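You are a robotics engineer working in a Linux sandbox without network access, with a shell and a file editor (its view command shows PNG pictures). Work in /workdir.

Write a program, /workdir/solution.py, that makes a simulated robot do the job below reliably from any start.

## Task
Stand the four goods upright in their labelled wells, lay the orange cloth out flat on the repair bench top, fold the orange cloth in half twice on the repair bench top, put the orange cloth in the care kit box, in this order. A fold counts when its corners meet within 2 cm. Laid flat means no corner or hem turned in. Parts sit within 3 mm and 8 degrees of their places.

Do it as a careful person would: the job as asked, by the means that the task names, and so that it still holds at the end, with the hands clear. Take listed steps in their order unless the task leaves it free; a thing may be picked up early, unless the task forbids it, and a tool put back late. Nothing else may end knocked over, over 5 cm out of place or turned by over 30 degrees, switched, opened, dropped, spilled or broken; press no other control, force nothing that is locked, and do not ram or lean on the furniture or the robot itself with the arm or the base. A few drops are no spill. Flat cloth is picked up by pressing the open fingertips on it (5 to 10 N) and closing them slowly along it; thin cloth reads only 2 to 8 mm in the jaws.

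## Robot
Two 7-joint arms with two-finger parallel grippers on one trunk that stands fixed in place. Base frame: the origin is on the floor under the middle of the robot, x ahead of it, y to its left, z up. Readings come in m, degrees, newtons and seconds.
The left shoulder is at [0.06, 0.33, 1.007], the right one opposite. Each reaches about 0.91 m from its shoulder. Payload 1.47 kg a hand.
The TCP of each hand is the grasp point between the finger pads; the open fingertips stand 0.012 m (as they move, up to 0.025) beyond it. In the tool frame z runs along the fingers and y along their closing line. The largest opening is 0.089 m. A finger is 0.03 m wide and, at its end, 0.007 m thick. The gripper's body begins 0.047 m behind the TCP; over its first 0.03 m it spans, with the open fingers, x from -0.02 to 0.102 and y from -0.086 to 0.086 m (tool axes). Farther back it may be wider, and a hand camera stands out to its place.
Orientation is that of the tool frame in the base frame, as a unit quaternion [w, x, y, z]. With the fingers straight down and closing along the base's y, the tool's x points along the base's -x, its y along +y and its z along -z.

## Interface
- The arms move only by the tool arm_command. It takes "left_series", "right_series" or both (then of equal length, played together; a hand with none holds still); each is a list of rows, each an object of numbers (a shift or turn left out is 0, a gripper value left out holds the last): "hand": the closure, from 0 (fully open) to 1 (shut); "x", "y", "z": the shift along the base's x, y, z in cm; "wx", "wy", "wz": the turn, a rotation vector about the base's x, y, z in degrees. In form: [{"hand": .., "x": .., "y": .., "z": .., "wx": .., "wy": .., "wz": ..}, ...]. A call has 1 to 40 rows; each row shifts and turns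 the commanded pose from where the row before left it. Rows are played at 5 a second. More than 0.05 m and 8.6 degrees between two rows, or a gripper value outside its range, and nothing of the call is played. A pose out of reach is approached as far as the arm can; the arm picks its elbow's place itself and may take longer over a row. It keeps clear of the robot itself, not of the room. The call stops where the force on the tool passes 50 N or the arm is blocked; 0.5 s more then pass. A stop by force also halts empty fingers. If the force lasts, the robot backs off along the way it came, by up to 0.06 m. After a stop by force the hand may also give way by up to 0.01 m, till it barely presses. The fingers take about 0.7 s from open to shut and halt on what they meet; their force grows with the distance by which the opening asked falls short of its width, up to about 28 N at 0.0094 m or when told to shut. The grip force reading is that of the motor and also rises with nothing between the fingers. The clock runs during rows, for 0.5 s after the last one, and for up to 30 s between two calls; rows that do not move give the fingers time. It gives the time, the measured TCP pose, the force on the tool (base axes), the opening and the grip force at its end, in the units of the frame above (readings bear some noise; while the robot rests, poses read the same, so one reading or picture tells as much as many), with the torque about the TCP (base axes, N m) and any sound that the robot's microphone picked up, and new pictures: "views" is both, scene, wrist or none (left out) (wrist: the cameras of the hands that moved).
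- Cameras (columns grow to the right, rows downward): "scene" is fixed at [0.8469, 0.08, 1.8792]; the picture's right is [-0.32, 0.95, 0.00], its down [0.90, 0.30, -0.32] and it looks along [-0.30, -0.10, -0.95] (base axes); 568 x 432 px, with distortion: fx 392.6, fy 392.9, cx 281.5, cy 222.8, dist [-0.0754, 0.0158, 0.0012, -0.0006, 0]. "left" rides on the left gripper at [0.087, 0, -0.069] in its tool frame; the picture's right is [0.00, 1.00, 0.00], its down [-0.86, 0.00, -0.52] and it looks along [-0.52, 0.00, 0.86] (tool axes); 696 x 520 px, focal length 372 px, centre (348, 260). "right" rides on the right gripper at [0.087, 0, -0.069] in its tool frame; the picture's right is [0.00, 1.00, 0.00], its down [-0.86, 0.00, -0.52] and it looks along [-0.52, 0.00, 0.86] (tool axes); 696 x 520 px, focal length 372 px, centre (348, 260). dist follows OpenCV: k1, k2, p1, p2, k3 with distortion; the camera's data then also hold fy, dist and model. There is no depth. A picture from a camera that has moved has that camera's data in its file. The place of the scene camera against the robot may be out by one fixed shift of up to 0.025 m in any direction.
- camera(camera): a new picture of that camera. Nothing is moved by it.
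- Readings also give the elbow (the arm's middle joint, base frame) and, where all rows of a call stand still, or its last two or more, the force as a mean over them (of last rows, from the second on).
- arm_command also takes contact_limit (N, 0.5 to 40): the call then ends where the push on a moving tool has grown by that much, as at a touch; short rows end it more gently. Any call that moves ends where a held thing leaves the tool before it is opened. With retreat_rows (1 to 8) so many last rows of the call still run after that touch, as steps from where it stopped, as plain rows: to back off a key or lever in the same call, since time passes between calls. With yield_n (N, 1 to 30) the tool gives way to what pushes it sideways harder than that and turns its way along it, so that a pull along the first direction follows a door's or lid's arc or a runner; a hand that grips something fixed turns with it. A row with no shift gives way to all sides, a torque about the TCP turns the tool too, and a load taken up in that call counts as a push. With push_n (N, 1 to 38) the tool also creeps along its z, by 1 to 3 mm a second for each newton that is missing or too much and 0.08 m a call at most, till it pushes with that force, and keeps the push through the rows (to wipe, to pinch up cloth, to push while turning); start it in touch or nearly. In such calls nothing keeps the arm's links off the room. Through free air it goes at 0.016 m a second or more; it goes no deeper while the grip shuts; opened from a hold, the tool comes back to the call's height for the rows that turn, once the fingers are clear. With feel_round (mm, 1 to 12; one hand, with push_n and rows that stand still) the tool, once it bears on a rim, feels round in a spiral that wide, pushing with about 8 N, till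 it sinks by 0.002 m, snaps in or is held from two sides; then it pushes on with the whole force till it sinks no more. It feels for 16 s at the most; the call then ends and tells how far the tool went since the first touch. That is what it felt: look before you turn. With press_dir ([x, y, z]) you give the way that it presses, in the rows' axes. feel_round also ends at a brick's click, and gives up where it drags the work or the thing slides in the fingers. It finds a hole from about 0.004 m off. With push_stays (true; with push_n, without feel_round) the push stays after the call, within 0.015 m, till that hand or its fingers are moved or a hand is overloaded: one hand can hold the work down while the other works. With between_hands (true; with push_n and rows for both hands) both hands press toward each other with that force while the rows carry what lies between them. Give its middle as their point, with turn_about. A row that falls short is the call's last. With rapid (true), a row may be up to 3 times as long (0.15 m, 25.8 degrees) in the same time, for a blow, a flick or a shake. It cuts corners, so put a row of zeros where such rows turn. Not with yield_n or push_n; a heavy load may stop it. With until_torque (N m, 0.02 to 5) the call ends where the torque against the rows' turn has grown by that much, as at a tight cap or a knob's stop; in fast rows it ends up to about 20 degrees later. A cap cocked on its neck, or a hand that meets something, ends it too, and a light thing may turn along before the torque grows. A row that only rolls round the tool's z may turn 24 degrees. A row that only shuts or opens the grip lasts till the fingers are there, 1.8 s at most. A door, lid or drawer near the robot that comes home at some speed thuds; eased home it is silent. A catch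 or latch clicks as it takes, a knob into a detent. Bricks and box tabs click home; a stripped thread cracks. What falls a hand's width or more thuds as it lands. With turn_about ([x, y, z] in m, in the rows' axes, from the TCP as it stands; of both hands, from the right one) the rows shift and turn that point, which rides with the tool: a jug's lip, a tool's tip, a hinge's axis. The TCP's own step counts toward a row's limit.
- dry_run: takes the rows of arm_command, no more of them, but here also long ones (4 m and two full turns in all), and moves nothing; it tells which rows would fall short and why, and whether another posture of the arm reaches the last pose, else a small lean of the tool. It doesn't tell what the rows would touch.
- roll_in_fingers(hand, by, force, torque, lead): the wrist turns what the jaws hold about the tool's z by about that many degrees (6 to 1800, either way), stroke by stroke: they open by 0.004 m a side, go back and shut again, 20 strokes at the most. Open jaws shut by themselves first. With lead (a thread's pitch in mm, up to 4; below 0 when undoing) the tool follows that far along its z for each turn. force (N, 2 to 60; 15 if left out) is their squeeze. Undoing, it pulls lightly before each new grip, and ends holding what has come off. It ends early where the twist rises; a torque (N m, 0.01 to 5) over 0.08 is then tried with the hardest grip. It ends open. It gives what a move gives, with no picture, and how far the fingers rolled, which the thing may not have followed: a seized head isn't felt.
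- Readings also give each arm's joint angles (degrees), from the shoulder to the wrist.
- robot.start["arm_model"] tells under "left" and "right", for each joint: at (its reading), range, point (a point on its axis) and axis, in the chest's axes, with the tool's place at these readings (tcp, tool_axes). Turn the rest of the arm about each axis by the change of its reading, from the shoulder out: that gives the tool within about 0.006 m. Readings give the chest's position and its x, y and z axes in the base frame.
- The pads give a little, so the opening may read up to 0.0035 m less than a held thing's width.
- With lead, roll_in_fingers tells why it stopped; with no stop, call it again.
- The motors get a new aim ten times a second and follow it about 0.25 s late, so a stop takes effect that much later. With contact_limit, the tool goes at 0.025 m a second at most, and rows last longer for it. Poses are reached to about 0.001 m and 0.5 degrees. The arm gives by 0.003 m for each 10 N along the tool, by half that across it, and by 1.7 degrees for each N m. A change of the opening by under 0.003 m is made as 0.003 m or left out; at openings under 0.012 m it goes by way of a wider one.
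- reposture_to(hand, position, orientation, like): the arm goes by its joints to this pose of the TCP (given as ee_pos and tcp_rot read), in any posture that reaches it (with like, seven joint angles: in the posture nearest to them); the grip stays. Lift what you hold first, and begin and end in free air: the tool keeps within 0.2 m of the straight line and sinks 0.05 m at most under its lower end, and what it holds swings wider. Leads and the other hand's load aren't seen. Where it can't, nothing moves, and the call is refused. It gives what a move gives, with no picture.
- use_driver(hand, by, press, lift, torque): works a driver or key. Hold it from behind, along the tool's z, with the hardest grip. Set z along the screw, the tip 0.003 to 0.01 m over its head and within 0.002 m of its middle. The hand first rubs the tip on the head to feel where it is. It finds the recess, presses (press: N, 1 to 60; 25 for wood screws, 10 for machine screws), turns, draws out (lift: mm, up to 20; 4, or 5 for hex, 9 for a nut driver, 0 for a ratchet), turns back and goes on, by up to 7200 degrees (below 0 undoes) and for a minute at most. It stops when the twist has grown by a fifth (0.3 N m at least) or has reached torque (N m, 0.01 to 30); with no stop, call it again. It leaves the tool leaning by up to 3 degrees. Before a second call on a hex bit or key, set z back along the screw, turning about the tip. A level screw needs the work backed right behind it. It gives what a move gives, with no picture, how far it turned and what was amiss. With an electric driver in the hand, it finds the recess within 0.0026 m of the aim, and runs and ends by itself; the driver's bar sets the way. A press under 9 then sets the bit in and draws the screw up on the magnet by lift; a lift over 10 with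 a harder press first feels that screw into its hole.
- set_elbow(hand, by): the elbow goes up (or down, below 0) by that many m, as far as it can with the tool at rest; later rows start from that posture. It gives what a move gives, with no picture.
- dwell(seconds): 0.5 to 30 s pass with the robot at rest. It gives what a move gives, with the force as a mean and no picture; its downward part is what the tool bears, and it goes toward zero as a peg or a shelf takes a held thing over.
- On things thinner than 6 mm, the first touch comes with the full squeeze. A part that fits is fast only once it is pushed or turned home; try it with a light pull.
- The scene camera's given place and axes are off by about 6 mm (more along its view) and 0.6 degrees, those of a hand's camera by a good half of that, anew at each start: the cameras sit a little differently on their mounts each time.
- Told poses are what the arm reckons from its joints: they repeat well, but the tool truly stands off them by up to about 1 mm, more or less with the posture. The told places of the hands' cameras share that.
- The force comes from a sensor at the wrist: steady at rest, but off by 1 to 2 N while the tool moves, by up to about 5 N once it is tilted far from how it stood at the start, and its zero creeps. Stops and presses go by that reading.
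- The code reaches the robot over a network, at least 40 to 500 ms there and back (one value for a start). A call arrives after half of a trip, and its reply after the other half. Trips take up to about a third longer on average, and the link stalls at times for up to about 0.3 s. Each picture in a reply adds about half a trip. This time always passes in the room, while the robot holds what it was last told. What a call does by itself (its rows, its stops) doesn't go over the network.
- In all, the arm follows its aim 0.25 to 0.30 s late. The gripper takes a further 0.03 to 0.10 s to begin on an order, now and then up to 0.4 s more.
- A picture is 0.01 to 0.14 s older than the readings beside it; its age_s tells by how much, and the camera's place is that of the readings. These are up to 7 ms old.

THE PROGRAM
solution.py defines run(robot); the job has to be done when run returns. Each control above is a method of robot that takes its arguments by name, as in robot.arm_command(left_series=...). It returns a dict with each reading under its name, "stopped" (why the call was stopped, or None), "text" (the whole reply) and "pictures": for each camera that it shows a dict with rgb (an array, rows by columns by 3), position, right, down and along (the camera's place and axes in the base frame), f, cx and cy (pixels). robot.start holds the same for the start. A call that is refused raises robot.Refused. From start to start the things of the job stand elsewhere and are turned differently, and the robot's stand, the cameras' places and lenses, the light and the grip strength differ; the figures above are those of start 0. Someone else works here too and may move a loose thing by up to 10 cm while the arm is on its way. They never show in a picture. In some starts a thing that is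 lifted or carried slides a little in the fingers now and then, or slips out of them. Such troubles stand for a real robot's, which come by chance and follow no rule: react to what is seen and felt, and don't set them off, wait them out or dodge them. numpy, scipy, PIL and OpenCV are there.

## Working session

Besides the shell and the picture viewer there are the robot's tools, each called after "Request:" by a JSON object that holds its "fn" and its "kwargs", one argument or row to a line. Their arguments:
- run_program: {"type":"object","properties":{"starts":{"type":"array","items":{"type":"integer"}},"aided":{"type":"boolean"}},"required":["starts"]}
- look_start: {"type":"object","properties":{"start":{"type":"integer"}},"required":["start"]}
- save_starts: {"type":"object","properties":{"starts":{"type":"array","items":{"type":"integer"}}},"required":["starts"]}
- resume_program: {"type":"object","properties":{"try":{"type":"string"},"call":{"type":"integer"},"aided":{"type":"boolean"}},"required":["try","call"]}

Start 0 reads:
time_s: 0.0
left_ee_pos: [0.4198, 0.1946, 1.0346]
left_tcp_rot: [0.001, 0.0, 1.0, -0.001]
left_ft_force: [0.0, 0.0, 0.0]
left_torque: [0.0, 0.0, 0.0]
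left_opening: 0.0889
left_gripper_force: 0.1
left_joint angles: [38.7, -19.2, -15.5, 124.4, -5.2, 74.1, -154.6]
left_elbow: [0.0309, 0.3709, 1.3]
right_ee_pos: [0.3525, -0.6036, 1.1056]
right_tcp_rot: [0.0, 0.0, 1.0, 0.0]
right_ft_force: [0.0, 0.0, 0.0]
right_torque: [0.0, 0.0, 0.0]
right_opening: 0.0889
right_gripper_force: 0.0
right_joint angles: [-52.8, -14.8, 8.2, 109.4, 2.1, 85.3, 134.9]
right_elbow: [0.051, -0.3061, 1.3041]
chest position: [-0.0, 0.0001, 1.0071]
chest axes: [[1.0, 0.0, 0.0], [0.0, 1.0, 0.0], [0.0, 0.0, 1.0]]
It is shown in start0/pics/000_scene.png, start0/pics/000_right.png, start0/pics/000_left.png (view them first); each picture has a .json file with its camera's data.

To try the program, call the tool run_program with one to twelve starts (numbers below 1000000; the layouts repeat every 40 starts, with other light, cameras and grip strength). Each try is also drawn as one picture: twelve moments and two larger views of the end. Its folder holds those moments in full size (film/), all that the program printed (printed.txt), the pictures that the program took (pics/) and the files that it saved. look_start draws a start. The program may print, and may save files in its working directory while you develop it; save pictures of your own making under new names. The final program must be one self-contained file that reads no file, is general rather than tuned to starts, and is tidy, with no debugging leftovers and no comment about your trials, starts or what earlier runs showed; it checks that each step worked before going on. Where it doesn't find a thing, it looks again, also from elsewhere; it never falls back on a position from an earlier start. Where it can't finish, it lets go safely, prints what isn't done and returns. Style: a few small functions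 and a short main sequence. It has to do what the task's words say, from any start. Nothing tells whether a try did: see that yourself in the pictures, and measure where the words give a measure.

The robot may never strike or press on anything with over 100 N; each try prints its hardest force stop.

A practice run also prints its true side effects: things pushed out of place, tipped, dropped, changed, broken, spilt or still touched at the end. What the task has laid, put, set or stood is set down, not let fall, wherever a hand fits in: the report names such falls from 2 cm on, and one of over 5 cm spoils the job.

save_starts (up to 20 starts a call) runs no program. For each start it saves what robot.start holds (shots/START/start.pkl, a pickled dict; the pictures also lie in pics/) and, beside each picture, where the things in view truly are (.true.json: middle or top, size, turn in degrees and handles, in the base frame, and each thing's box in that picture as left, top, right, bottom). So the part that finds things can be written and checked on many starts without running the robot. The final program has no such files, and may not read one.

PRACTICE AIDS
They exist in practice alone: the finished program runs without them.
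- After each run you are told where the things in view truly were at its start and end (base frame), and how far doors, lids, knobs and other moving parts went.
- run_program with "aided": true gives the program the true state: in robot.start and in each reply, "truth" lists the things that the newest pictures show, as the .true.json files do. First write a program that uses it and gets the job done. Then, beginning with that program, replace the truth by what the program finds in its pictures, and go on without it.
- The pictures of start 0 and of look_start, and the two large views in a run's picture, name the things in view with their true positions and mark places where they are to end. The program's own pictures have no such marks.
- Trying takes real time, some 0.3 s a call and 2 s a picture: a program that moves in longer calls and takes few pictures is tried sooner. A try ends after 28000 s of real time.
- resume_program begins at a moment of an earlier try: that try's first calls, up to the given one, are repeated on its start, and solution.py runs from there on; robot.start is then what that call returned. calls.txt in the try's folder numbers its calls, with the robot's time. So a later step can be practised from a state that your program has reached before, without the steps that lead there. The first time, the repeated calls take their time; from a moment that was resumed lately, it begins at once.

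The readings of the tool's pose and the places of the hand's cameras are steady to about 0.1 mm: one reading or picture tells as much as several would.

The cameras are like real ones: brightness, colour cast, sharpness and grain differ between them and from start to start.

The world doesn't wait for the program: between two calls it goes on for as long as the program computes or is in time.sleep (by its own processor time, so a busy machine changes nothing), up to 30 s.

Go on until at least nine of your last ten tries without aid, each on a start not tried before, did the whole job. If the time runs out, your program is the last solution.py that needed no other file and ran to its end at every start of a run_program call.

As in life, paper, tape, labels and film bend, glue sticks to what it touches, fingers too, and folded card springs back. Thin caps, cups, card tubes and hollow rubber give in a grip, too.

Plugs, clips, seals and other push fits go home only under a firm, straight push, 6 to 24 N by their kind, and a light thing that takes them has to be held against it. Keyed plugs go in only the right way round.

```bash
cd /workdir && ls -laR . | head -50 && cat start0/pics/*.json && nproc && free -g && python3 -c "import cv2, scipy, numpy; print(cv2.__version__, scipy.__version__, numpy.__version__)"; pip list 2>/dev/null
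```

```text
.:
total 16
drwxr-xr-x  4 agent agent 4096 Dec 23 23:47 .
drwxr-xr-x 22 root  root  4096 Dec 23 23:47 ..
drwxr-xr-x  2 agent agent 4096 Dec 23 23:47 pics
drwxr-xr-x  3 agent agent 4096 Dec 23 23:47 start0

./pics:
total 8
drwxr-xr-x 2 agent agent 4096 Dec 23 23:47 .
drwxr-xr-x 4 agent agent 4096 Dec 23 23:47 ..

./start0:
total 12
drwxr-xr-x 3 agent agent 4096 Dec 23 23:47 .
drwxr-xr-x 4 agent agent 4096 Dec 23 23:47 ..
drwxr-xr-x 2 agent agent 4096 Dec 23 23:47 pics

./start0/pics:
total 1324
drwxr-xr-x 2 agent agent   4096 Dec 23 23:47 .
drwxr-xr-x 3 agent agent   4096 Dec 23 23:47 ..
-rw-r--r-- 1 agent agent    197 Jan  1  1970 000_left.json
-rw-r--r-- 1 agent agent 358488 Jan  1  1970 000_left.png
-rw-r--r-- 1 agent agent    196 Jan  1  1970 000_right.json
-rw-r--r-- 1 agent agent 571724 Jan  1  1970 000_right.png
-rw-r--r-- 1 agent agent    272 Jan  1  1970 000_scene.json
-rw-r--r-- 1 agent agent 401186 Jan  1  1970 000_scene.png
{"position": [0.3331, 0.1947, 1.1042], "right": [-0.0004, 1.0, -0.0017], "down": [0.8554, 0.0013, 0.5179], "along": [0.5179, -0.0013, -0.8554], "f": 371.9, "cx": 348.0, "cy": 260.0, "age_s": 0.042}{"position": [0.2659, -0.6037, 1.1746], "right": [-0.0012, 1.0, -0.0004], "down": [0.8561, 0.0013, 0.5168], "along": [0.5168, 0.0003, -0.8561], "f": 371.9, "cx": 348.0, "cy": 260.0, "age_s": 0.05}{"position": [0.8469, 0.08, 1.8792], "right": [-0.3155, 0.9489, 0.0], "down": [0.9002, 0.2993, -0.3162], "along": [-0.3, -0.0998, -0.9487], "f": 392.6, "cx": 281.5, "cy": 222.8, "fy": 392.9, "dist": [-0.0754, 0.0158, 0.0012, -0.0006, 0], "model": "radial", "age_s": 0.047}2
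               total        used        free      shared  buff/cache   available
Mem:               3           0           3           0           0           3
Swap:              0           0           0
4.12.0 1.16.1 2.3.5
```

View /workdir/start0/pics/000_scene.png

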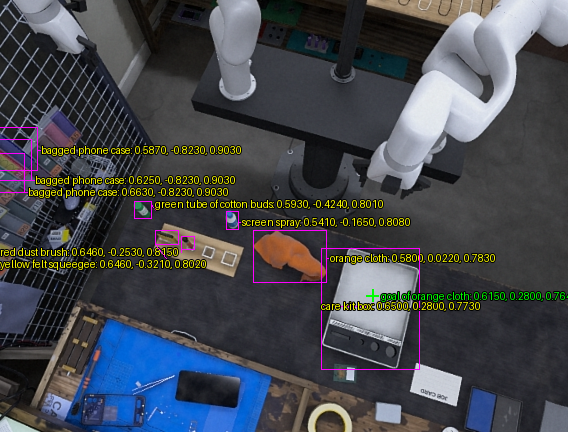

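View /workdir/start0/pics/000_right.png

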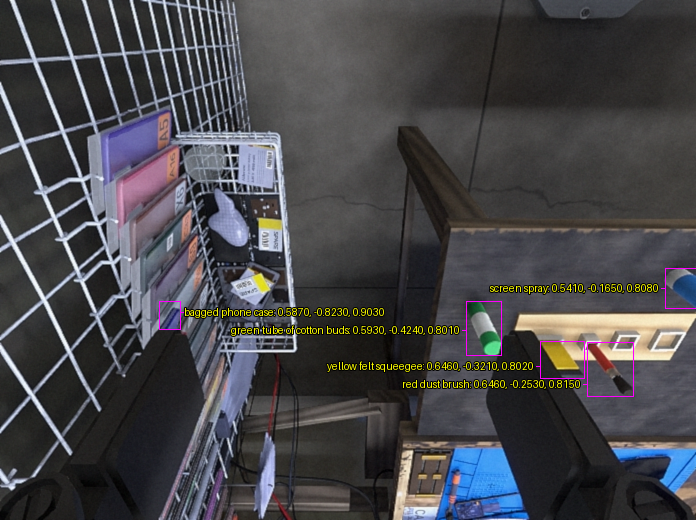

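View /workdir/start0/pics/000_left.png

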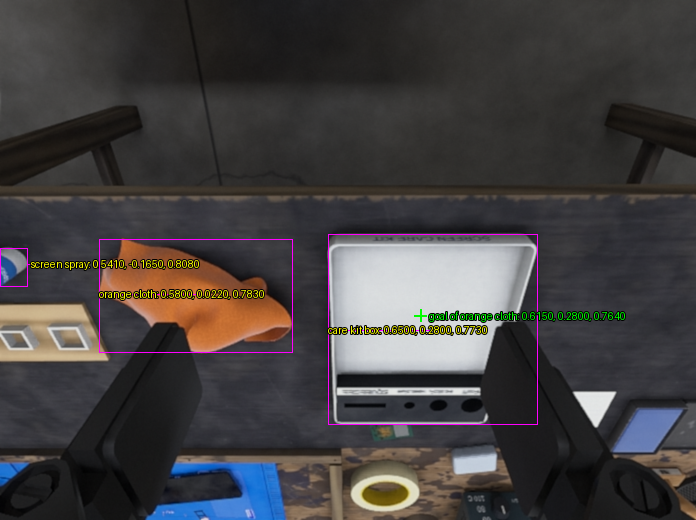

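Request:
{"fn": "save_starts", "kwargs": {
  "starts": [0,1,2,3,4,5,6,7,8,9,10,11,12,13,14,15,16,17,18,19]
}}

```text
shots/0: start.pkl, pics/000_scene.true.json, pics/000_right.true.json, pics/000_left.true.json
shots/1: start.pkl, pics/000_scene.true.json, pics/000_right.true.json, pics/000_left.true.json
shots/2: start.pkl, pics/000_scene.true.json, pics/000_right.true.json, pics/000_left.true.json
shots/3: start.pkl, pics/000_scene.true.json, pics/000_right.true.json, pics/000_left.true.json
shots/4: start.pkl, pics/000_scene.true.json, pics/000_right.true.json, pics/000_left.true.json
shots/5: start.pkl, pics/000_scene.true.json, pics/000_right.true.json, pics/000_left.true.json
shots/6: start.pkl, pics/000_scene.true.json, pics/000_right.true.json, pics/000_left.true.json
shots/7: start.pkl, pics/000_scene.true.json, pics/000_right.true.json, pics/000_left.true.json
shots/8: start.pkl, pics/000_scene.true.json, pics/000_right.true.json, pics/000_left.true.json
shots/9: start.pkl, pics/000_scene.true.json, pics/000_right.true.json, pics/000_left.true.json
shots/10: start.pkl, pics/000_scene.true.json, pics/000_right.true.json, pics/000_left.true.json
shots/11: start.pkl, pics/000_scene.true.json, pics/000_right.true.json, pics/000_left.true.json
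shots/12: start.pkl, pics/000_scene.true.json, pics/000_right.true.json, pics/000_left.true.json
shots/13: start.pkl, pics/000_scene.true.json, pics/000_right.true.json, pics/000_left.true.json
shots/14: start.pkl, pics/000_scene.true.json, pics/000_right.true.json, pics/000_left.true.json
shots/15: start.pkl, pics/000_scene.true.json, pics/000_right.true.json, pics/000_left.true.json
shots/16: start.pkl, pics/000_scene.true.json, pics/000_right.true.json, pics/000_left.true.json
shots/17: start.pkl, pics/000_scene.true.json, pics/000_right.true.json, pics/000_left.true.json
shots/18: start.pkl, pics/000_scene.true.json, pics/000_right.true.json, pics/000_left.true.json
shots/19: start.pkl, pics/000_scene.true.json, pics/000_right.true.json, pics/000_left.true.json
```

Request:
{"fn": "look_start", "kwargs": {
  "start": 1
}}

```text
time_s: 0.0
left_ee_pos: [0.4241, 0.1868, 1.0137]
left_tcp_rot: [0.0, 0.0, 1.0, 0.001]
left_ft_force: [0.0, 0.0, 0.0]
left_torque: [0.0, 0.0, 0.0]
left_opening: 0.0889
left_gripper_force: 0.0
left_joint angles: [38.4, -17.2, -15.0, 126.2, -4.7, 70.5, -154.3]
left_elbow: [0.039, 0.3639, 1.3021]
right_ee_pos: [0.4345, -0.1589, 1.035]
right_tcp_rot: [0.0, 0.0, 1.0, 0.0]
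right_ft_force: [0.0, 0.0, 0.0]
right_torque: [0.0, 0.0, 0.0]
right_opening: 0.0889
right_gripper_force: 0.0
right_joint angles: [83.0, -21.7, -49.9, 118.8, -17.0, 76.2, -140.6]
right_elbow: [0.09, -0.411, 1.2918]
chest position: [-0.0001, 0.0001, 1.0069]
chest axes: [[1.0, -0.0002, 0.0], [0.0002, 1.0, 0.0], [0.0, 0.0, 1.0]]
pictures: runs/002_start1/pics/000_scene.png, runs/002_start1/pics/000_right.png, runs/002_start1/pics/000_left.png
```

Request:
{"fn": "save_starts", "kwargs": {
  "starts": [20,21,22,23,24,25,26,27,28,29,30,31,32,33,34,35,36,37,38,39]
}}

```text
shots/20: start.pkl, pics/000_scene.true.json, pics/000_right.true.json, pics/000_left.true.json
shots/21: start.pkl, pics/000_scene.true.json, pics/000_right.true.json, pics/000_left.true.json
shots/22: start.pkl, pics/000_scene.true.json, pics/000_right.true.json, pics/000_left.true.json
shots/23: start.pkl, pics/000_scene.true.json, pics/000_right.true.json, pics/000_left.true.json
shots/24: start.pkl, pics/000_scene.true.json, pics/000_right.true.json, pics/000_left.true.json
shots/25: start.pkl, pics/000_scene.true.json, pics/000_right.true.json, pics/000_left.true.json
shots/26: start.pkl, pics/000_scene.true.json, pics/000_right.true.json, pics/000_left.true.json
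shots/27: start.pkl, pics/000_scene.true.json, pics/000_right.true.json, pics/000_left.true.json
shots/28: start.pkl, pics/000_scene.true.json, pics/000_right.true.json, pics/000_left.true.json
shots/29: start.pkl, pics/000_scene.true.json, pics/000_right.true.json, pics/000_left.true.json
shots/30: start.pkl, pics/000_scene.true.json, pics/000_right.true.json, pics/000_left.true.json
shots/31: start.pkl, pics/000_scene.true.json, pics/000_right.true.json, pics/000_left.true.json
shots/32: start.pkl, pics/000_scene.true.json, pics/000_right.true.json, pics/000_left.true.json
shots/33: start.pkl, pics/000_scene.true.json, pics/000_right.true.json, pics/000_left.true.json
shots/34: start.pkl, pics/000_scene.true.json, pics/000_right.true.json, pics/000_left.true.json
shots/35: start.pkl, pics/000_scene.true.json, pics/000_right.true.json, pics/000_left.true.json
shots/36: start.pkl, pics/000_scene.true.json, pics/000_right.true.json, pics/000_left.true.json
shots/37: start.pkl, pics/000_scene.true.json, pics/000_right.true.json, pics/000_left.true.json
shots/38: start.pkl, pics/000_scene.true.json, pics/000_right.true.json, pics/000_left.true.json
shots/39: start.pkl, pics/000_scene.true.json, pics/000_right.true.json, pics/000_left.true.json
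```

```bash
cd /workdir && ls -R shots/0; for f in shots/0/pics/*.true.json; do echo $f; cat $f; echo; done; python3 -c "
import pickle
d=pickle.load(open('shots/0/start.pkl','rb'))
for k,v in d.items():
    if k=='pictures':
        for c,p in v.items(): print(c,{a:(b if a!='rgb' else b.shape) for a,b in p.items()})
    else: print(k,repr(v))
"
```

```text
shots/0:
pics
start.pkl

shots/0/pics:
000_left.json
000_left.png
000_left.true.json
000_right.json
000_right.png
000_right.true.json
000_scene.json
000_scene.png
000_scene.true.json
shots/0/pics/000_left.true.json
{"time_s": 0.0, "things": [{"name": "screen spray", "centre": [0.541, -0.165, 0.808], "size": [0.028, 0.028, 0.096], "yaw": -173.0, "tilt": 0, "foot_top_z": [0.76, 0.856], "box": [0, 248, 27, 286]}, {"name": "green tube of cotton buds", "centre": [0.593, -0.424, 0.801], "size": [0.023, 0.023, 0.082], "yaw": 177.0, "tilt": 0, "foot_top_z": [0.76, 0.842]}, {"name": "red dust brush", "centre": [0.646, -0.253, 0.815], "size": [0.015, 0.015, 0.098], "yaw": -89.0, "tilt": 0, "foot_top_z": [0.766, 0.864]}, {"name": "yellow felt squeegee", "centre": [0.646, -0.321, 0.802], "size": [0.053, 0.007, 0.072], "yaw": -89.0, "tilt": 0, "foot_top_z": [0.766, 0.838]}, {"name": "orange cloth", "centre": [0.58, 0.022, 0.783], "corners": [[0.636, 0.104, 0.787], [0.593, 0.129, 0.788], [0.517, -0.04, 0.761], [0.585, -0.088, 0.761]], "top_z": 0.826, "own_corners": [[0.541, 0.015, 0.761], [0.585, -0.088, 0.761], [0.517, -0.04, 0.761], [0.646, 0.075, 0.768]], "lies_open": 0.2, "box": [99, 239, 292, 352]}, {"name": "repair bench top", "top": [0.825, 0.26, 0.76], "size": [1.46, 0.7], "yaw": -90.0}, {"name": "care kit box", "top": [0.615, 0.28, 0.764], "size": [0.198, 0.2], "yaw": -90.0}, {"name": "bagged phone case", "centre": [0.587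, -0.823, 0.903], "size": [0.084, 0.009, 0.19], "yaw": 160.0, "tilt": 0, "foot_top_z": [0.808, 0.998]}, {"name": "care kit box", "centre": [0.65, 0.28, 0.773], "size": [0.206, 0.28, 0.026], "yaw": -90.0, "tilt": 0, "foot_top_z": [0.76, 0.786], "box": [328, 234, 537, 424]}, {"name": "bagged phone case", "centre": [0.625, -0.823, 0.903], "size": [0.084, 0.009, 0.19], "yaw": 160.0, "tilt": 0, "foot_top_z": [0.808, 0.998]}, {"name": "bagged phone case", "centre": [0.663, -0.823, 0.903], "size": [0.084, 0.009, 0.19], "yaw": 160.0, "tilt": 0, "foot_top_z": [0.808, 0.998]}]}
shots/0/pics/000_right.true.json
{"time_s": 0.0, "things": [{"name": "screen spray", "centre": [0.541, -0.165, 0.808], "size": [0.028, 0.028, 0.096], "yaw": -173.0, "tilt": 0, "foot_top_z": [0.76, 0.856], "box": [665, 268, 696, 308]}, {"name": "green tube of cotton buds", "centre": [0.593, -0.424, 0.801], "size": [0.023, 0.023, 0.082], "yaw": 177.0, "tilt": 0, "foot_top_z": [0.76, 0.842], "box": [466, 301, 501, 355]}, {"name": "red dust brush", "centre": [0.646, -0.253, 0.815], "size": [0.015, 0.015, 0.098], "yaw": -89.0, "tilt": 0, "foot_top_z": [0.766, 0.864], "box": [587, 342, 633, 396]}, {"name": "yellow felt squeegee", "centre": [0.646, -0.321, 0.802], "size": [0.053, 0.007, 0.072], "yaw": -89.0, "tilt": 0, "foot_top_z": [0.766, 0.838], "box": [540, 341, 584, 378]}, {"name": "orange cloth", "centre": [0.58, 0.022, 0.783], "corners": [[0.636, 0.104, 0.787], [0.593, 0.129, 0.788], [0.517, -0.04, 0.761], [0.585, -0.088, 0.761]], "top_z": 0.826, "own_corners": [[0.541, 0.015, 0.761], [0.585, -0.088, 0.761], [0.517, -0.04, 0.761], [0.646, 0.075, 0.768]], "lies_open": 0.2}, {"name": "repair bench top", "top": [0.825, 0.26, 0.76], "size": [1.46, 0.7], "yaw": -90.0}, {"name": "care kit box", "top": [0.615, 0.28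, 0.764], "size": [0.198, 0.2], "yaw": -90.0}, {"name": "bagged phone case", "centre": [0.587, -0.823, 0.903], "size": [0.084, 0.009, 0.19], "yaw": 160.0, "tilt": 0, "foot_top_z": [0.808, 0.998], "box": [159, 301, 180, 329]}, {"name": "care kit box", "centre": [0.65, 0.28, 0.773], "size": [0.206, 0.28, 0.026], "yaw": -90.0, "tilt": 0, "foot_top_z": [0.76, 0.786]}, {"name": "bagged phone case", "centre": [0.625, -0.823, 0.903], "size": [0.084, 0.009, 0.19], "yaw": 160.0, "tilt": 0, "foot_top_z": [0.808, 0.998]}, {"name": "bagged phone case", "centre": [0.663, -0.823, 0.903], "size": [0.084, 0.009, 0.19], "yaw": 160.0, "tilt": 0, "foot_top_z": [0.808, 0.998]}]}
shots/0/pics/000_scene.true.json
{"time_s": 0.0, "things": [{"name": "screen spray", "centre": [0.541, -0.165, 0.808], "size": [0.028, 0.028, 0.096], "yaw": -173.0, "tilt": 0, "foot_top_z": [0.76, 0.856], "box": [226, 211, 238, 229]}, {"name": "green tube of cotton buds", "centre": [0.593, -0.424, 0.801], "size": [0.023, 0.023, 0.082], "yaw": 177.0, "tilt": 0, "foot_top_z": [0.76, 0.842], "box": [134, 201, 151, 218]}, {"name": "red dust brush", "centre": [0.646, -0.253, 0.815], "size": [0.015, 0.015, 0.098], "yaw": -89.0, "tilt": 0, "foot_top_z": [0.766, 0.864], "box": [181, 236, 194, 249]}, {"name": "yellow felt squeegee", "centre": [0.646, -0.321, 0.802], "size": [0.053, 0.007, 0.072], "yaw": -89.0, "tilt": 0, "foot_top_z": [0.766, 0.838], "box": [155, 230, 178, 244]}, {"name": "orange cloth", "centre": [0.58, 0.022, 0.783], "corners": [[0.636, 0.104, 0.787], [0.593, 0.129, 0.788], [0.517, -0.04, 0.761], [0.585, -0.088, 0.761]], "top_z": 0.826, "own_corners": [[0.541, 0.015, 0.761], [0.585, -0.088, 0.761], [0.517, -0.04, 0.761], [0.646, 0.075, 0.768]], "lies_open": 0.2, "box": [253, 230, 326, 282]}, {"name": "repair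 bench top", "top": [0.825, 0.26, 0.76], "size": [1.46, 0.7], "yaw": -90.0}, {"name": "care kit box", "top": [0.615, 0.28, 0.764], "size": [0.198, 0.2], "yaw": -90.0}, {"name": "bagged phone case", "centre": [0.587, -0.823, 0.903], "size": [0.084, 0.009, 0.19], "yaw": 160.0, "tilt": 0, "foot_top_z": [0.808, 0.998], "box": [-17, 127, 37, 170]}, {"name": "care kit box", "centre": [0.65, 0.28, 0.773], "size": [0.206, 0.28, 0.026], "yaw": -90.0, "tilt": 0, "foot_top_z": [0.76, 0.786], "box": [321, 248, 419, 369]}, {"name": "bagged phone case", "centre": [0.625, -0.823, 0.903], "size": [0.084, 0.009, 0.19], "yaw": 160.0, "tilt": 0, "foot_top_z": [0.808, 0.998], "box": [-17, 139, 31, 180]}, {"name": "bagged phone case", "centre": [0.663, -0.823, 0.903], "size": [0.084, 0.009, 0.19], "yaw": 160.0, "tilt": 0, "foot_top_z": [0.808, 0.998], "box": [-17, 153, 24, 192]}]}
stopped None
text 'time_s: 0.0\nleft_ee_pos: [0.4198, 0.1946, 1.0346]\nleft_tcp_rot: [0.001, 0.0, 1.0, -0.001]\nleft_ft_force: [0.0, 0.0, 0.0]\nleft_torque: [0.0, 0.0, 0.0]\nleft_opening: 0.0889\nleft_gripper_force: 0.1\nleft_joint angles: [38.7, -19.2, -15.5, 124.4, -5.2, 74.1, -154.6]\nleft_elbow: [0.0309, 0.3709, 1.3]\nright_ee_pos: [0.3525, -0.6036, 1.1056]\nright_tcp_rot: [0.0, 0.0, 1.0, 0.0]\nright_ft_force: [0.0, 0.0, 0.0]\nright_torque: [0.0, 0.0, 0.0]\nright_opening: 0.0889\nright_gripper_force: 0.0\nright_joint angles: [-52.8, -14.8, 8.2, 109.4, 2.1, 85.3, 134.9]\nright_elbow: [0.051, -0.3061, 1.3041]\nchest position: [-0.0, 0.0001, 1.0071]\nchest axes: [[1.0, 0.0, 0.0], [0.0, 1.0, 0.0], [0.0, 0.0, 1.0]]'
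time_s 0.0
left_ee_pos [0.4198, 0.1946, 1.0346]
left_tcp_rot [0.001, 0.0, 1.0, -0.001]
left_ft_force [0.0, 0.0, 0.0]
left_torque [0.0, 0.0, 0.0]
left_opening 0.0889
left_gripper_force 0.1
left_joint angles [38.7, -19.2, -15.5, 124.4, -5.2, 74.1, -154.6]
left_elbow [0.0309, 0.3709, 1.3]
right_ee_pos [0.3525, -0.6036, 1.1056]
right_tcp_rot [0.0, 0.0, 1.0, 0.0]
right_ft_force [0.0, 0.0, 0.0]
right_torque [0.0, 0.0, 0.0]
right_opening 0.0889
right_gripper_force 0.0
right_joint angles [-52.8, -14.8, 8.2, 109.4, 2.1, 85.3, 134.9]
right_elbow [0.051, -0.3061, 1.3041]
chest position [-0.0, 0.0001, 1.0071]
chest axes [[1.0, 0.0, 0.0], [0.0, 1.0, 0.0], [0.0, 0.0, 1.0]]
scene {'position': array([0.8469, 0.08  , 1.8792]), 'right': array([-0.3155,  0.9489,  0.    ]), 'down': array([ 0.9002,  0.2993, -0.3162]), 'along': array([-0.3   , -0.0998, -0.9487]), 'f': 392.6, 'cx': 281.5, 'cy': 222.8, 'fy': 392.9, 'dist': array([-0.0754,  0.0158,  0.0012, -0.0006,  0.    ]), 'model': 'radial', 'age_s': 0.047, 'rgb': (432, 568, 3)}
right {'position': array([ 0.2659, -0.6037,  1.1746]), 'right': array([-1.2e-03,  1.0e+00, -4.0e-04]), 'down': array([0.8561, 0.0013, 0.5168]), 'along': array([ 5.168e-01,  3.000e-04, -8.561e-01]), 'f': 371.9, 'cx': 348.0, 'cy': 260.0, 'age_s': 0.05, 'rgb': (520, 696, 3)}
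left {'position': array([0.3331, 0.1947, 1.1042]), 'right': array([-4.0e-04,  1.0e+00, -1.7e-03]), 'down': array([0.8554, 0.0013, 0.5179]), 'along': array([ 0.5179, -0.0013, -0.8554]), 'f': 371.9, 'cx': 348.0, 'cy': 260.0, 'age_s': 0.042, 'rgb': (520, 696, 3)}
arm_model {'left': {'at': [38.66, -19.2, -15.55, 124.41, -5.23, 74.1, -154.65], 'range': [[-175.0, 175.0], [-116.0, 118.0], [-175.0, 175.0], [-3.0, 181.0], [-175.0, 175.0], [-95.0, 178.0], [-175.0, 175.0]], 'point': [[0.06, 0.33, 0.0], [0.06, 0.33, 0.0], [-0.0152, 0.3902, 0.2767], [0.0309, 0.3713, 0.2933], [0.3507, 0.2275, 0.2743], [0.3507, 0.2275, 0.2743], [0.4195, 0.1949, 0.1774]], 'axis': [[0.0, 0.0, -1.0], [0.6247, 0.7809, 0.0], [0.2568, -0.2054, -0.9444], [0.4042, 0.9104, -0.0881], [-0.8694, 0.4123, 0.2724], [0.4284, 0.9036, -0.0004], [-0.0013, 0.0011, 1.0]], 'slides': [False, False, False, False, False, False, False], 'tcp': [0.4197, 0.1947, 0.0276], 'tool_axes': [[-1.0, 0.0003, -0.0013], [0.0003, 1.0, -0.0011], [0.0013, -0.0011, -1.0]]}, 'right': {'at': [-52.79, -14.79, 8.18, 109.4, 2.09, 85.27, 134.95], 'range': [[-175.0, 175.0], [-116.0, 118.0], [-175.0, 175.0], [-3.0, 181.0], [-175.0, 175.0], [-95.0, 178.0], [-175.0, 175.0]], 'point': [[0.06, -0.33, 0.0], [0.06, -0.33, 0.0], [0.0148, -0.2704, 0.2833], [0.0511, -0.3059, 0.2966], [0.2988, -0.55, 0.3454], [0.2988, -0.55, 0.3454], [0.3525, -0.6037, 0.2484]], 'axis': [[0.0, 0.0, 1.0], [0.7964, 0.6048, 0.0], [-0.1544, 0.2034, 0.9669], [0.7051, 0.7082, -0.0364], [0.7041, -0.7052, -0.0827], [0.7077, 0.7066, 0.0001], [-0.0002, 0.0003, -1.0]], 'slides': [False, False, False, False, False, False, False], 'tcp': [0.3524, -0.6037, 0.0986], 'tool_axes': [[-1.0, -0.0001, 0.0002], [-0.0001, 1.0, 0.0003], [-0.0002, 0.0003, -1.0]]}}
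```

```bash
cd /workdir && mkdir -p dev v && cat > dev/summ.py <<'E'
import json,pickle,numpy as np
for s in range(40):
    T=json.load(open(f'shots/{s}/pics/000_scene.true.json'))['things']
    d=pickle.load(open(f'shots/{s}/start.pkl','rb'))
    print('---',s,'L',d['left_ee_pos'],'R',d['right_ee_pos'],'chest',d['chest position'],'cam',d['pictures']['scene']['position'])
    for t in T:
        if 'bagged' in t['name']: continue
        if 'cloth' in t['name']: print('   ',t['name'],t['centre'],t['top_z'],t['lies_open'],t['own_corners'])
        else: print('   ',t['name'],t.get('centre',t.get('top')),t['size'],t['yaw'],t.get('tilt'))
E
python3 dev/summ.py > v/summ.txt; head -110 v/summ.txt
python3 -c "
from PIL import Image
for k in range(0,40,12):
    W=Image.new('RGB',(568*4,432*3))
    for i in range(12):
        if k+i<40: W.paste(Image.open(f'shots/{k+i}/pics/000_scene.png'),(568*(i%4),432*(i//4)))
    W.save(f'v/sc{k}.png')
"
```

```text
--- 0 L [0.4198, 0.1946, 1.0346] R [0.3525, -0.6036, 1.1056] chest [-0.0, 0.0001, 1.0071] cam [0.8469 0.08   1.8792]
    screen spray [0.541, -0.165, 0.808] [0.028, 0.028, 0.096] -173.0 0
    green tube of cotton buds [0.593, -0.424, 0.801] [0.023, 0.023, 0.082] 177.0 0
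    red dust brush [0.646, -0.253, 0.815] [0.015, 0.015, 0.098] -89.0 0
    yellow felt squeegee [0.646, -0.321, 0.802] [0.053, 0.007, 0.072] -89.0 0
    orange cloth [0.58, 0.022, 0.783] 0.826 0.2 [[0.541, 0.015, 0.761], [0.585, -0.088, 0.761], [0.517, -0.04, 0.761], [0.646, 0.075, 0.768]]
    repair bench top [0.825, 0.26, 0.76] [1.46, 0.7] -90.0 None
    care kit box [0.615, 0.28, 0.764] [0.198, 0.2] -90.0 None
    care kit box [0.65, 0.28, 0.773] [0.206, 0.28, 0.026] -90.0 0
--- 1 L [0.4241, 0.1868, 1.0137] R [0.4345, -0.1589, 1.035] chest [-0.0001, 0.0001, 1.0069] cam [0.6    0.1228 1.8494]
    screen spray [0.511, -0.315, 0.774] [0.028, 0.028, 0.096] -81.0 90
    green tube of cotton buds [0.5, -0.048, 0.801] [0.023, 0.023, 0.082] -177.0 0
    red dust brush [0.61, -0.34, 0.815] [0.015, 0.015, 0.098] -80.0 0
    yellow felt squeegee [0.621, -0.407, 0.802] [0.053, 0.007, 0.072] -80.0 0
    orange cloth [0.637, -0.002, 0.783] 0.82 0.2 [[0.583, 0.002, 0.761], [0.628, -0.087, 0.761], [0.57, -0.048, 0.787], [0.708, 0.074, 0.761]]
    repair bench top [0.825, 0.26, 0.76] [1.46, 0.7] -90.0 None
    care kit box [0.615, 0.28, 0.764] [0.198, 0.2] -90.0 None
    goods stand [0.607, -0.322, 0.771] [0.25, 0.09, 0.022] -80.0 0
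    care kit box [0.65, 0.28, 0.773] [0.206, 0.28, 0.026] -90.0 0
--- 2 L [0.5208, 0.0925, 1.0381] R [0.3039, -0.6478, 1.071] chest [0.0001, -0.0002, 1.0071] cam [ 0.6859 -0.2697  1.9034]
    screen spray [0.53, -0.482, 0.808] [0.028, 0.028, 0.096] -47.0 0
    green tube of cotton buds [0.553, -0.254, 0.801] [0.023, 0.023, 0.082] 15.0 0
    red dust brush [0.651, -0.422, 0.815] [0.015, 0.015, 0.098] -96.0 0
    yellow felt squeegee [0.644, -0.49, 0.802] [0.053, 0.007, 0.072] -96.0 0
    orange cloth [0.679, -0.078, 0.784] 0.822 0.19 [[0.626, -0.073, 0.761], [0.668, -0.163, 0.761], [0.607, -0.114, 0.771], [0.765, -0.036, 0.761]]
    repair bench top [0.825, 0.16, 0.76] [1.46, 0.7] -90.0 None
    care kit box [0.615, 0.18, 0.764] [0.198, 0.2] -90.0 None
    care kit box [0.65, 0.18, 0.773] [0.206, 0.28, 0.026] -90.0 0
    phone main board [0.84, 0.16, 0.761] [0.06, 0.044, 0.002] -78.0 0
--- 3 L [0.3548, 0.1652, 1.0973] R [0.4319, -0.1665, 1.0123] chest [0.0001, -0.0001, 1.0068] cam [ 0.3511 -0.0525  2.1892]
    screen spray [0.664, -0.382, 0.808] [0.028, 0.028, 0.096] 118.0 0
    green tube of cotton buds [0.616, -0.134, 0.801] [0.023, 0.023, 0.082] 43.0 0
    red dust brush [0.546, -0.328, 0.815] [0.015, 0.015, 0.098] -87.0 0
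    yellow felt squeegee [0.549, -0.396, 0.802] [0.053, 0.007, 0.072] -87.0 0
    orange cloth [0.648, 0.017, 0.78] 0.815 0.22 [[0.587, -0.005, 0.761], [0.661, -0.107, 0.77], [0.615, -0.042, 0.793], [0.694, 0.105, 0.761]]
    repair bench top [0.825, 0.26, 0.76] [1.46, 0.7] -90.0 None
    care kit box [0.615, 0.28, 0.764] [0.198, 0.2] -90.0 None
    goods stand [0.545, -0.31, 0.771] [0.25, 0.09, 0.022] -87.0 0
--- 4 L [0.4398, 0.2705, 1.0377] R [0.4562, -0.0801, 1.0404] chest [-0.0, -0.0, 1.0072] cam [0.5337 0.2879 1.8317]
    screen spray [0.563, -0.036, 0.808] [0.028, 0.028, 0.096] -161.0 0
    green tube of cotton buds [0.535, -0.176, 0.771] [0.023, 0.023, 0.082] -108.0 89
    red dust brush [0.61, -0.228, 0.815] [0.015, 0.015, 0.098] -106.0 0
    yellow felt squeegee [0.591, -0.293, 0.802] [0.053, 0.007, 0.072] -106.0 0
    orange cloth [0.583, 0.083, 0.78] 0.821 0.2 [[0.548, 0.098, 0.761], [0.629, 0.011, 0.761], [0.534, 0.056, 0.792], [0.625, 0.154, 0.761]]
    repair bench top [0.825, 0.36, 0.76] [1.46, 0.7] -90.0 None
    care kit box [0.615, 0.38, 0.764] [0.198, 0.2] -90.0 None
    goods stand [0.615, -0.21, 0.771] [0.25, 0.09, 0.022] -106.0 0
    care kit box [0.65, 0.38, 0.773] [0.206, 0.28, 0.026] -90.0 0
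--- 5 L [0.4361, 0.308, 1.036] R [0.3871, -0.561, 1.0712] chest [0.0001, 0.0001, 1.007] cam [ 0.6165 -0.2295  1.9372]
    screen spray [0.644, -0.273, 0.808] [0.028, 0.028, 0.096] 106.0 0
    green tube of cotton buds [0.721, -0.135, 0.801] [0.023, 0.023, 0.082] 91.0 0
    red dust brush [0.552, -0.187, 0.815] [0.015, 0.015, 0.098] -94.0 0
    yellow felt squeegee [0.548, -0.255, 0.802] [0.053, 0.007, 0.072] -94.0 0
    orange cloth [0.584, 0.086, 0.783] 0.821 0.21 [[0.533, 0.084, 0.761], [0.576, -0.011, 0.761], [0.527, 0.031, 0.776], [0.64, 0.146, 0.767]]
    repair bench top [0.825, 0.36, 0.76] [1.46, 0.7] -90.0 None
    care kit box [0.615, 0.38, 0.764] [0.198, 0.2] -90.0 None
    care kit box [0.65, 0.38, 0.773] [0.206, 0.28, 0.026] -90.0 0
--- 6 L [0.4346, 0.1593, 1.0274] R [0.4497, -0.6686, 1.0493] chest [0.0001, -0.0, 1.0071] cam [0.8335 0.2084 1.8648]
    screen spray [0.711, -0.14, 0.814] [0.028, 0.028, 0.096] -67.0 0
    green tube of cotton buds [0.591, -0.147, 0.771] [0.023, 0.023, 0.082] -97.0 89
    red dust brush [0.671, -0.256, 0.815] [0.015, 0.015, 0.098] -94.0 0
    yellow felt squeegee [0.667, -0.324, 0.802] [0.053, 0.007, 0.072] -94.0 0
    orange cloth [0.583, 0.032, 0.784] 0.825 0.2 [[0.537, 0.027, 0.761], [0.597, -0.037, 0.761], [0.516, -0.022, 0.761], [0.568, 0.155, 0.769]]
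    repair bench top [0.825, 0.26, 0.76] [1.46, 0.7] -90.0 None
    care kit box [0.615, 0.28, 0.764] [0.198, 0.2] -90.0 None
    care kit box [0.65, 0.28, 0.773] [0.206, 0.28, 0.026] -90.0 0
--- 7 L [0.4171, 0.2005, 1.0216] R [0.3472, -0.6088, 1.011] chest [0.0, -0.0002, 1.0069] cam [0.7364 0.0083 1.92  ]
    screen spray [0.528, -0.335, 0.808] [0.028, 0.028, 0.096] -120.0 0
    green tube of cotton buds [0.62, -0.259, 0.807] [0.023, 0.023, 0.082] -134.0 0
    red dust brush [0.673, -0.319, 0.815] [0.015, 0.015, 0.098] -72.0 0
    yellow felt squeegee [0.694, -0.384, 0.802] [0.053, 0.007, 0.072] -72.0 0
    orange cloth [0.563, -0.033, 0.786] 0.83 0.19 [[0.515, -0.036, 0.761], [0.566, -0.123, 0.761], [0.5, -0.105, 0.782], [0.601, 0.07, 0.761]]
    repair bench top [0.825, 0.26, 0.76] [1.46, 0.7] -90.0 None
    care kit box [0.615, 0.28, 0.764] [0.198, 0.2] -90.0 None
    care kit box [0.65, 0.28, 0.773] [0.206, 0.28, 0.026] -90.0 0
--- 8 L [0.4212, 0.1918, 1.0074] R [0.4271, -0.1778, 1.0784] chest [0.0001, 0.0002, 1.0068] cam [0.5096 0.1624 1.8203]
    screen spray [0.503, -0.323, 0.774] [0.028, 0.028, 0.096] 77.0 90
    green tube of cotton buds [0.659, -0.248, 0.807] [0.023, 0.023, 0.082] -111.0 0
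    red dust brush [0.611, -0.268, 0.815] [0.015, 0.015, 0.098] -100.0 0
    yellow felt squeegee [0.599, -0.335, 0.802] [0.053, 0.007, 0.072] -100.0 0
    orange cloth [0.578, -0.036, 0.78] 0.818 0.21 [[0.52, -0.041, 0.761], [0.581, -0.135, 0.761], [0.531, -0.029, 0.765], [0.589, 0.086, 0.761]]
    repair bench top [0.825, 0.26, 0.76] [1.46, 0.7] -90.0 None
    care kit box [0.615, 0.28, 0.764] [0.198, 0.2] -90.0 None
    goods stand [0.614, -0.25, 0.771] [0.25, 0.09, 0.022] -100.0 0
    care kit box [0.65, 0.28, 0.773] [0.206, 0.28, 0.026] -90.0 0
--- 9 L [0.4368, 0.1526, 1.0072] R [0.3503, -0.6061, 1.02] chest [0.0, 0.0, 1.0071] cam [ 0.8671 -0.0097  1.8906]
    screen spray [0.483, -0.268, 0.808] [0.028, 0.028, 0.096] 173.0 0
    green tube of cotton buds [0.692, -0.263, 0.801] [0.023, 0.023, 0.082] 115.0 0
    red dust brush [0.573, -0.313, 0.815] [0.015, 0.015, 0.098] -94.0 0
    yellow felt squeegee [0.568, -0.381, 0.802] [0.053, 0.007, 0.072] -94.0 0
    orange cloth [0.57, 0.018, 0.783] 0.821 0.2 [[0.513, 0.008, 0.761], [0.555, -0.096, 0.761], [0.508, -0.031, 0.78], [0.626, 0.09, 0.761]]
    repair bench top [0.825, 0.26, 0.76] [1.46, 0.7] -90.0 None
    care kit box [0.615, 0.28, 0.764] [0.198, 0.2] -90.0 None
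    care kit box [0.65, 0.28, 0.773] [0.206, 0.28, 0.026] -90.0 0
--- 10 L [0.3784, 0.1025, 1.0821] R [0.342, -0.6144, 1.1045] chest [-0.0002, -0.0001, 1.0069] cam [ 0.8317 -0.2869  1.8886]
    screen spray [0.505, -0.316, 0.808] [0.028, 0.028, 0.096] 73.0 0
    green tube of cotton buds [0.501, -0.43, 0.801] [0.023, 0.023, 0.082] -67.0 0
    red dust brush [0.642, -0.309, 0.815] [0.015, 0.015, 0.098] -61.0 0
    yellow felt squeegee [0.675, -0.369, 0.802] [0.053, 0.007, 0.072] -61.0 0
    orange cloth [0.613, 0.015, 0.777] 0.809 0.27 [[0.577, -0.013, 0.761], [0.651, -0.088, 0.761], [0.57, -0.046, 0.769], [0.63, 0.166, 0.762]]
    repair bench top [0.825, 0.26, 0.76] [1.46, 0.7] -90.0 None
    care kit box [0.615, 0.28, 0.764] [0.198, 0.2] -90.0 None
--- 11 L [0.4271, 0.1798, 1.0443] R [0.432, -0.1661, 1.0366] chest [0.0001, 0.0001, 1.0068] cam [ 0.5376 -0.162   1.8501]
    screen spray [0.514, -0.304, 0.808] [0.028, 0.028, 0.096] 30.0 0
    green tube of cotton buds [0.531, -0.183, 0.801] [0.023, 0.023, 0.082] 23.0 0
    red dust brush [0.624, -0.324, 0.815] [0.015, 0.015, 0.098] -90.0 0
    yellow felt squeegee [0.624, -0.392, 0.802] [0.053, 0.007, 0.072] -90.0 0
    orange cloth [0.599, -0.022, 0.782] 0.821 0.22 [[0.548, -0.01, 0.761], [0.589, -0.1, 0.761], [0.546, -0.013, 0.806], [0.677, 0.06, 0.761]]
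    repair bench top [0.825, 0.26, 0.76] [1.46, 0.7] -90.0 None
    care kit box [0.615, 0.28, 0.764] [0.198, 0.2] -90.0 None
```

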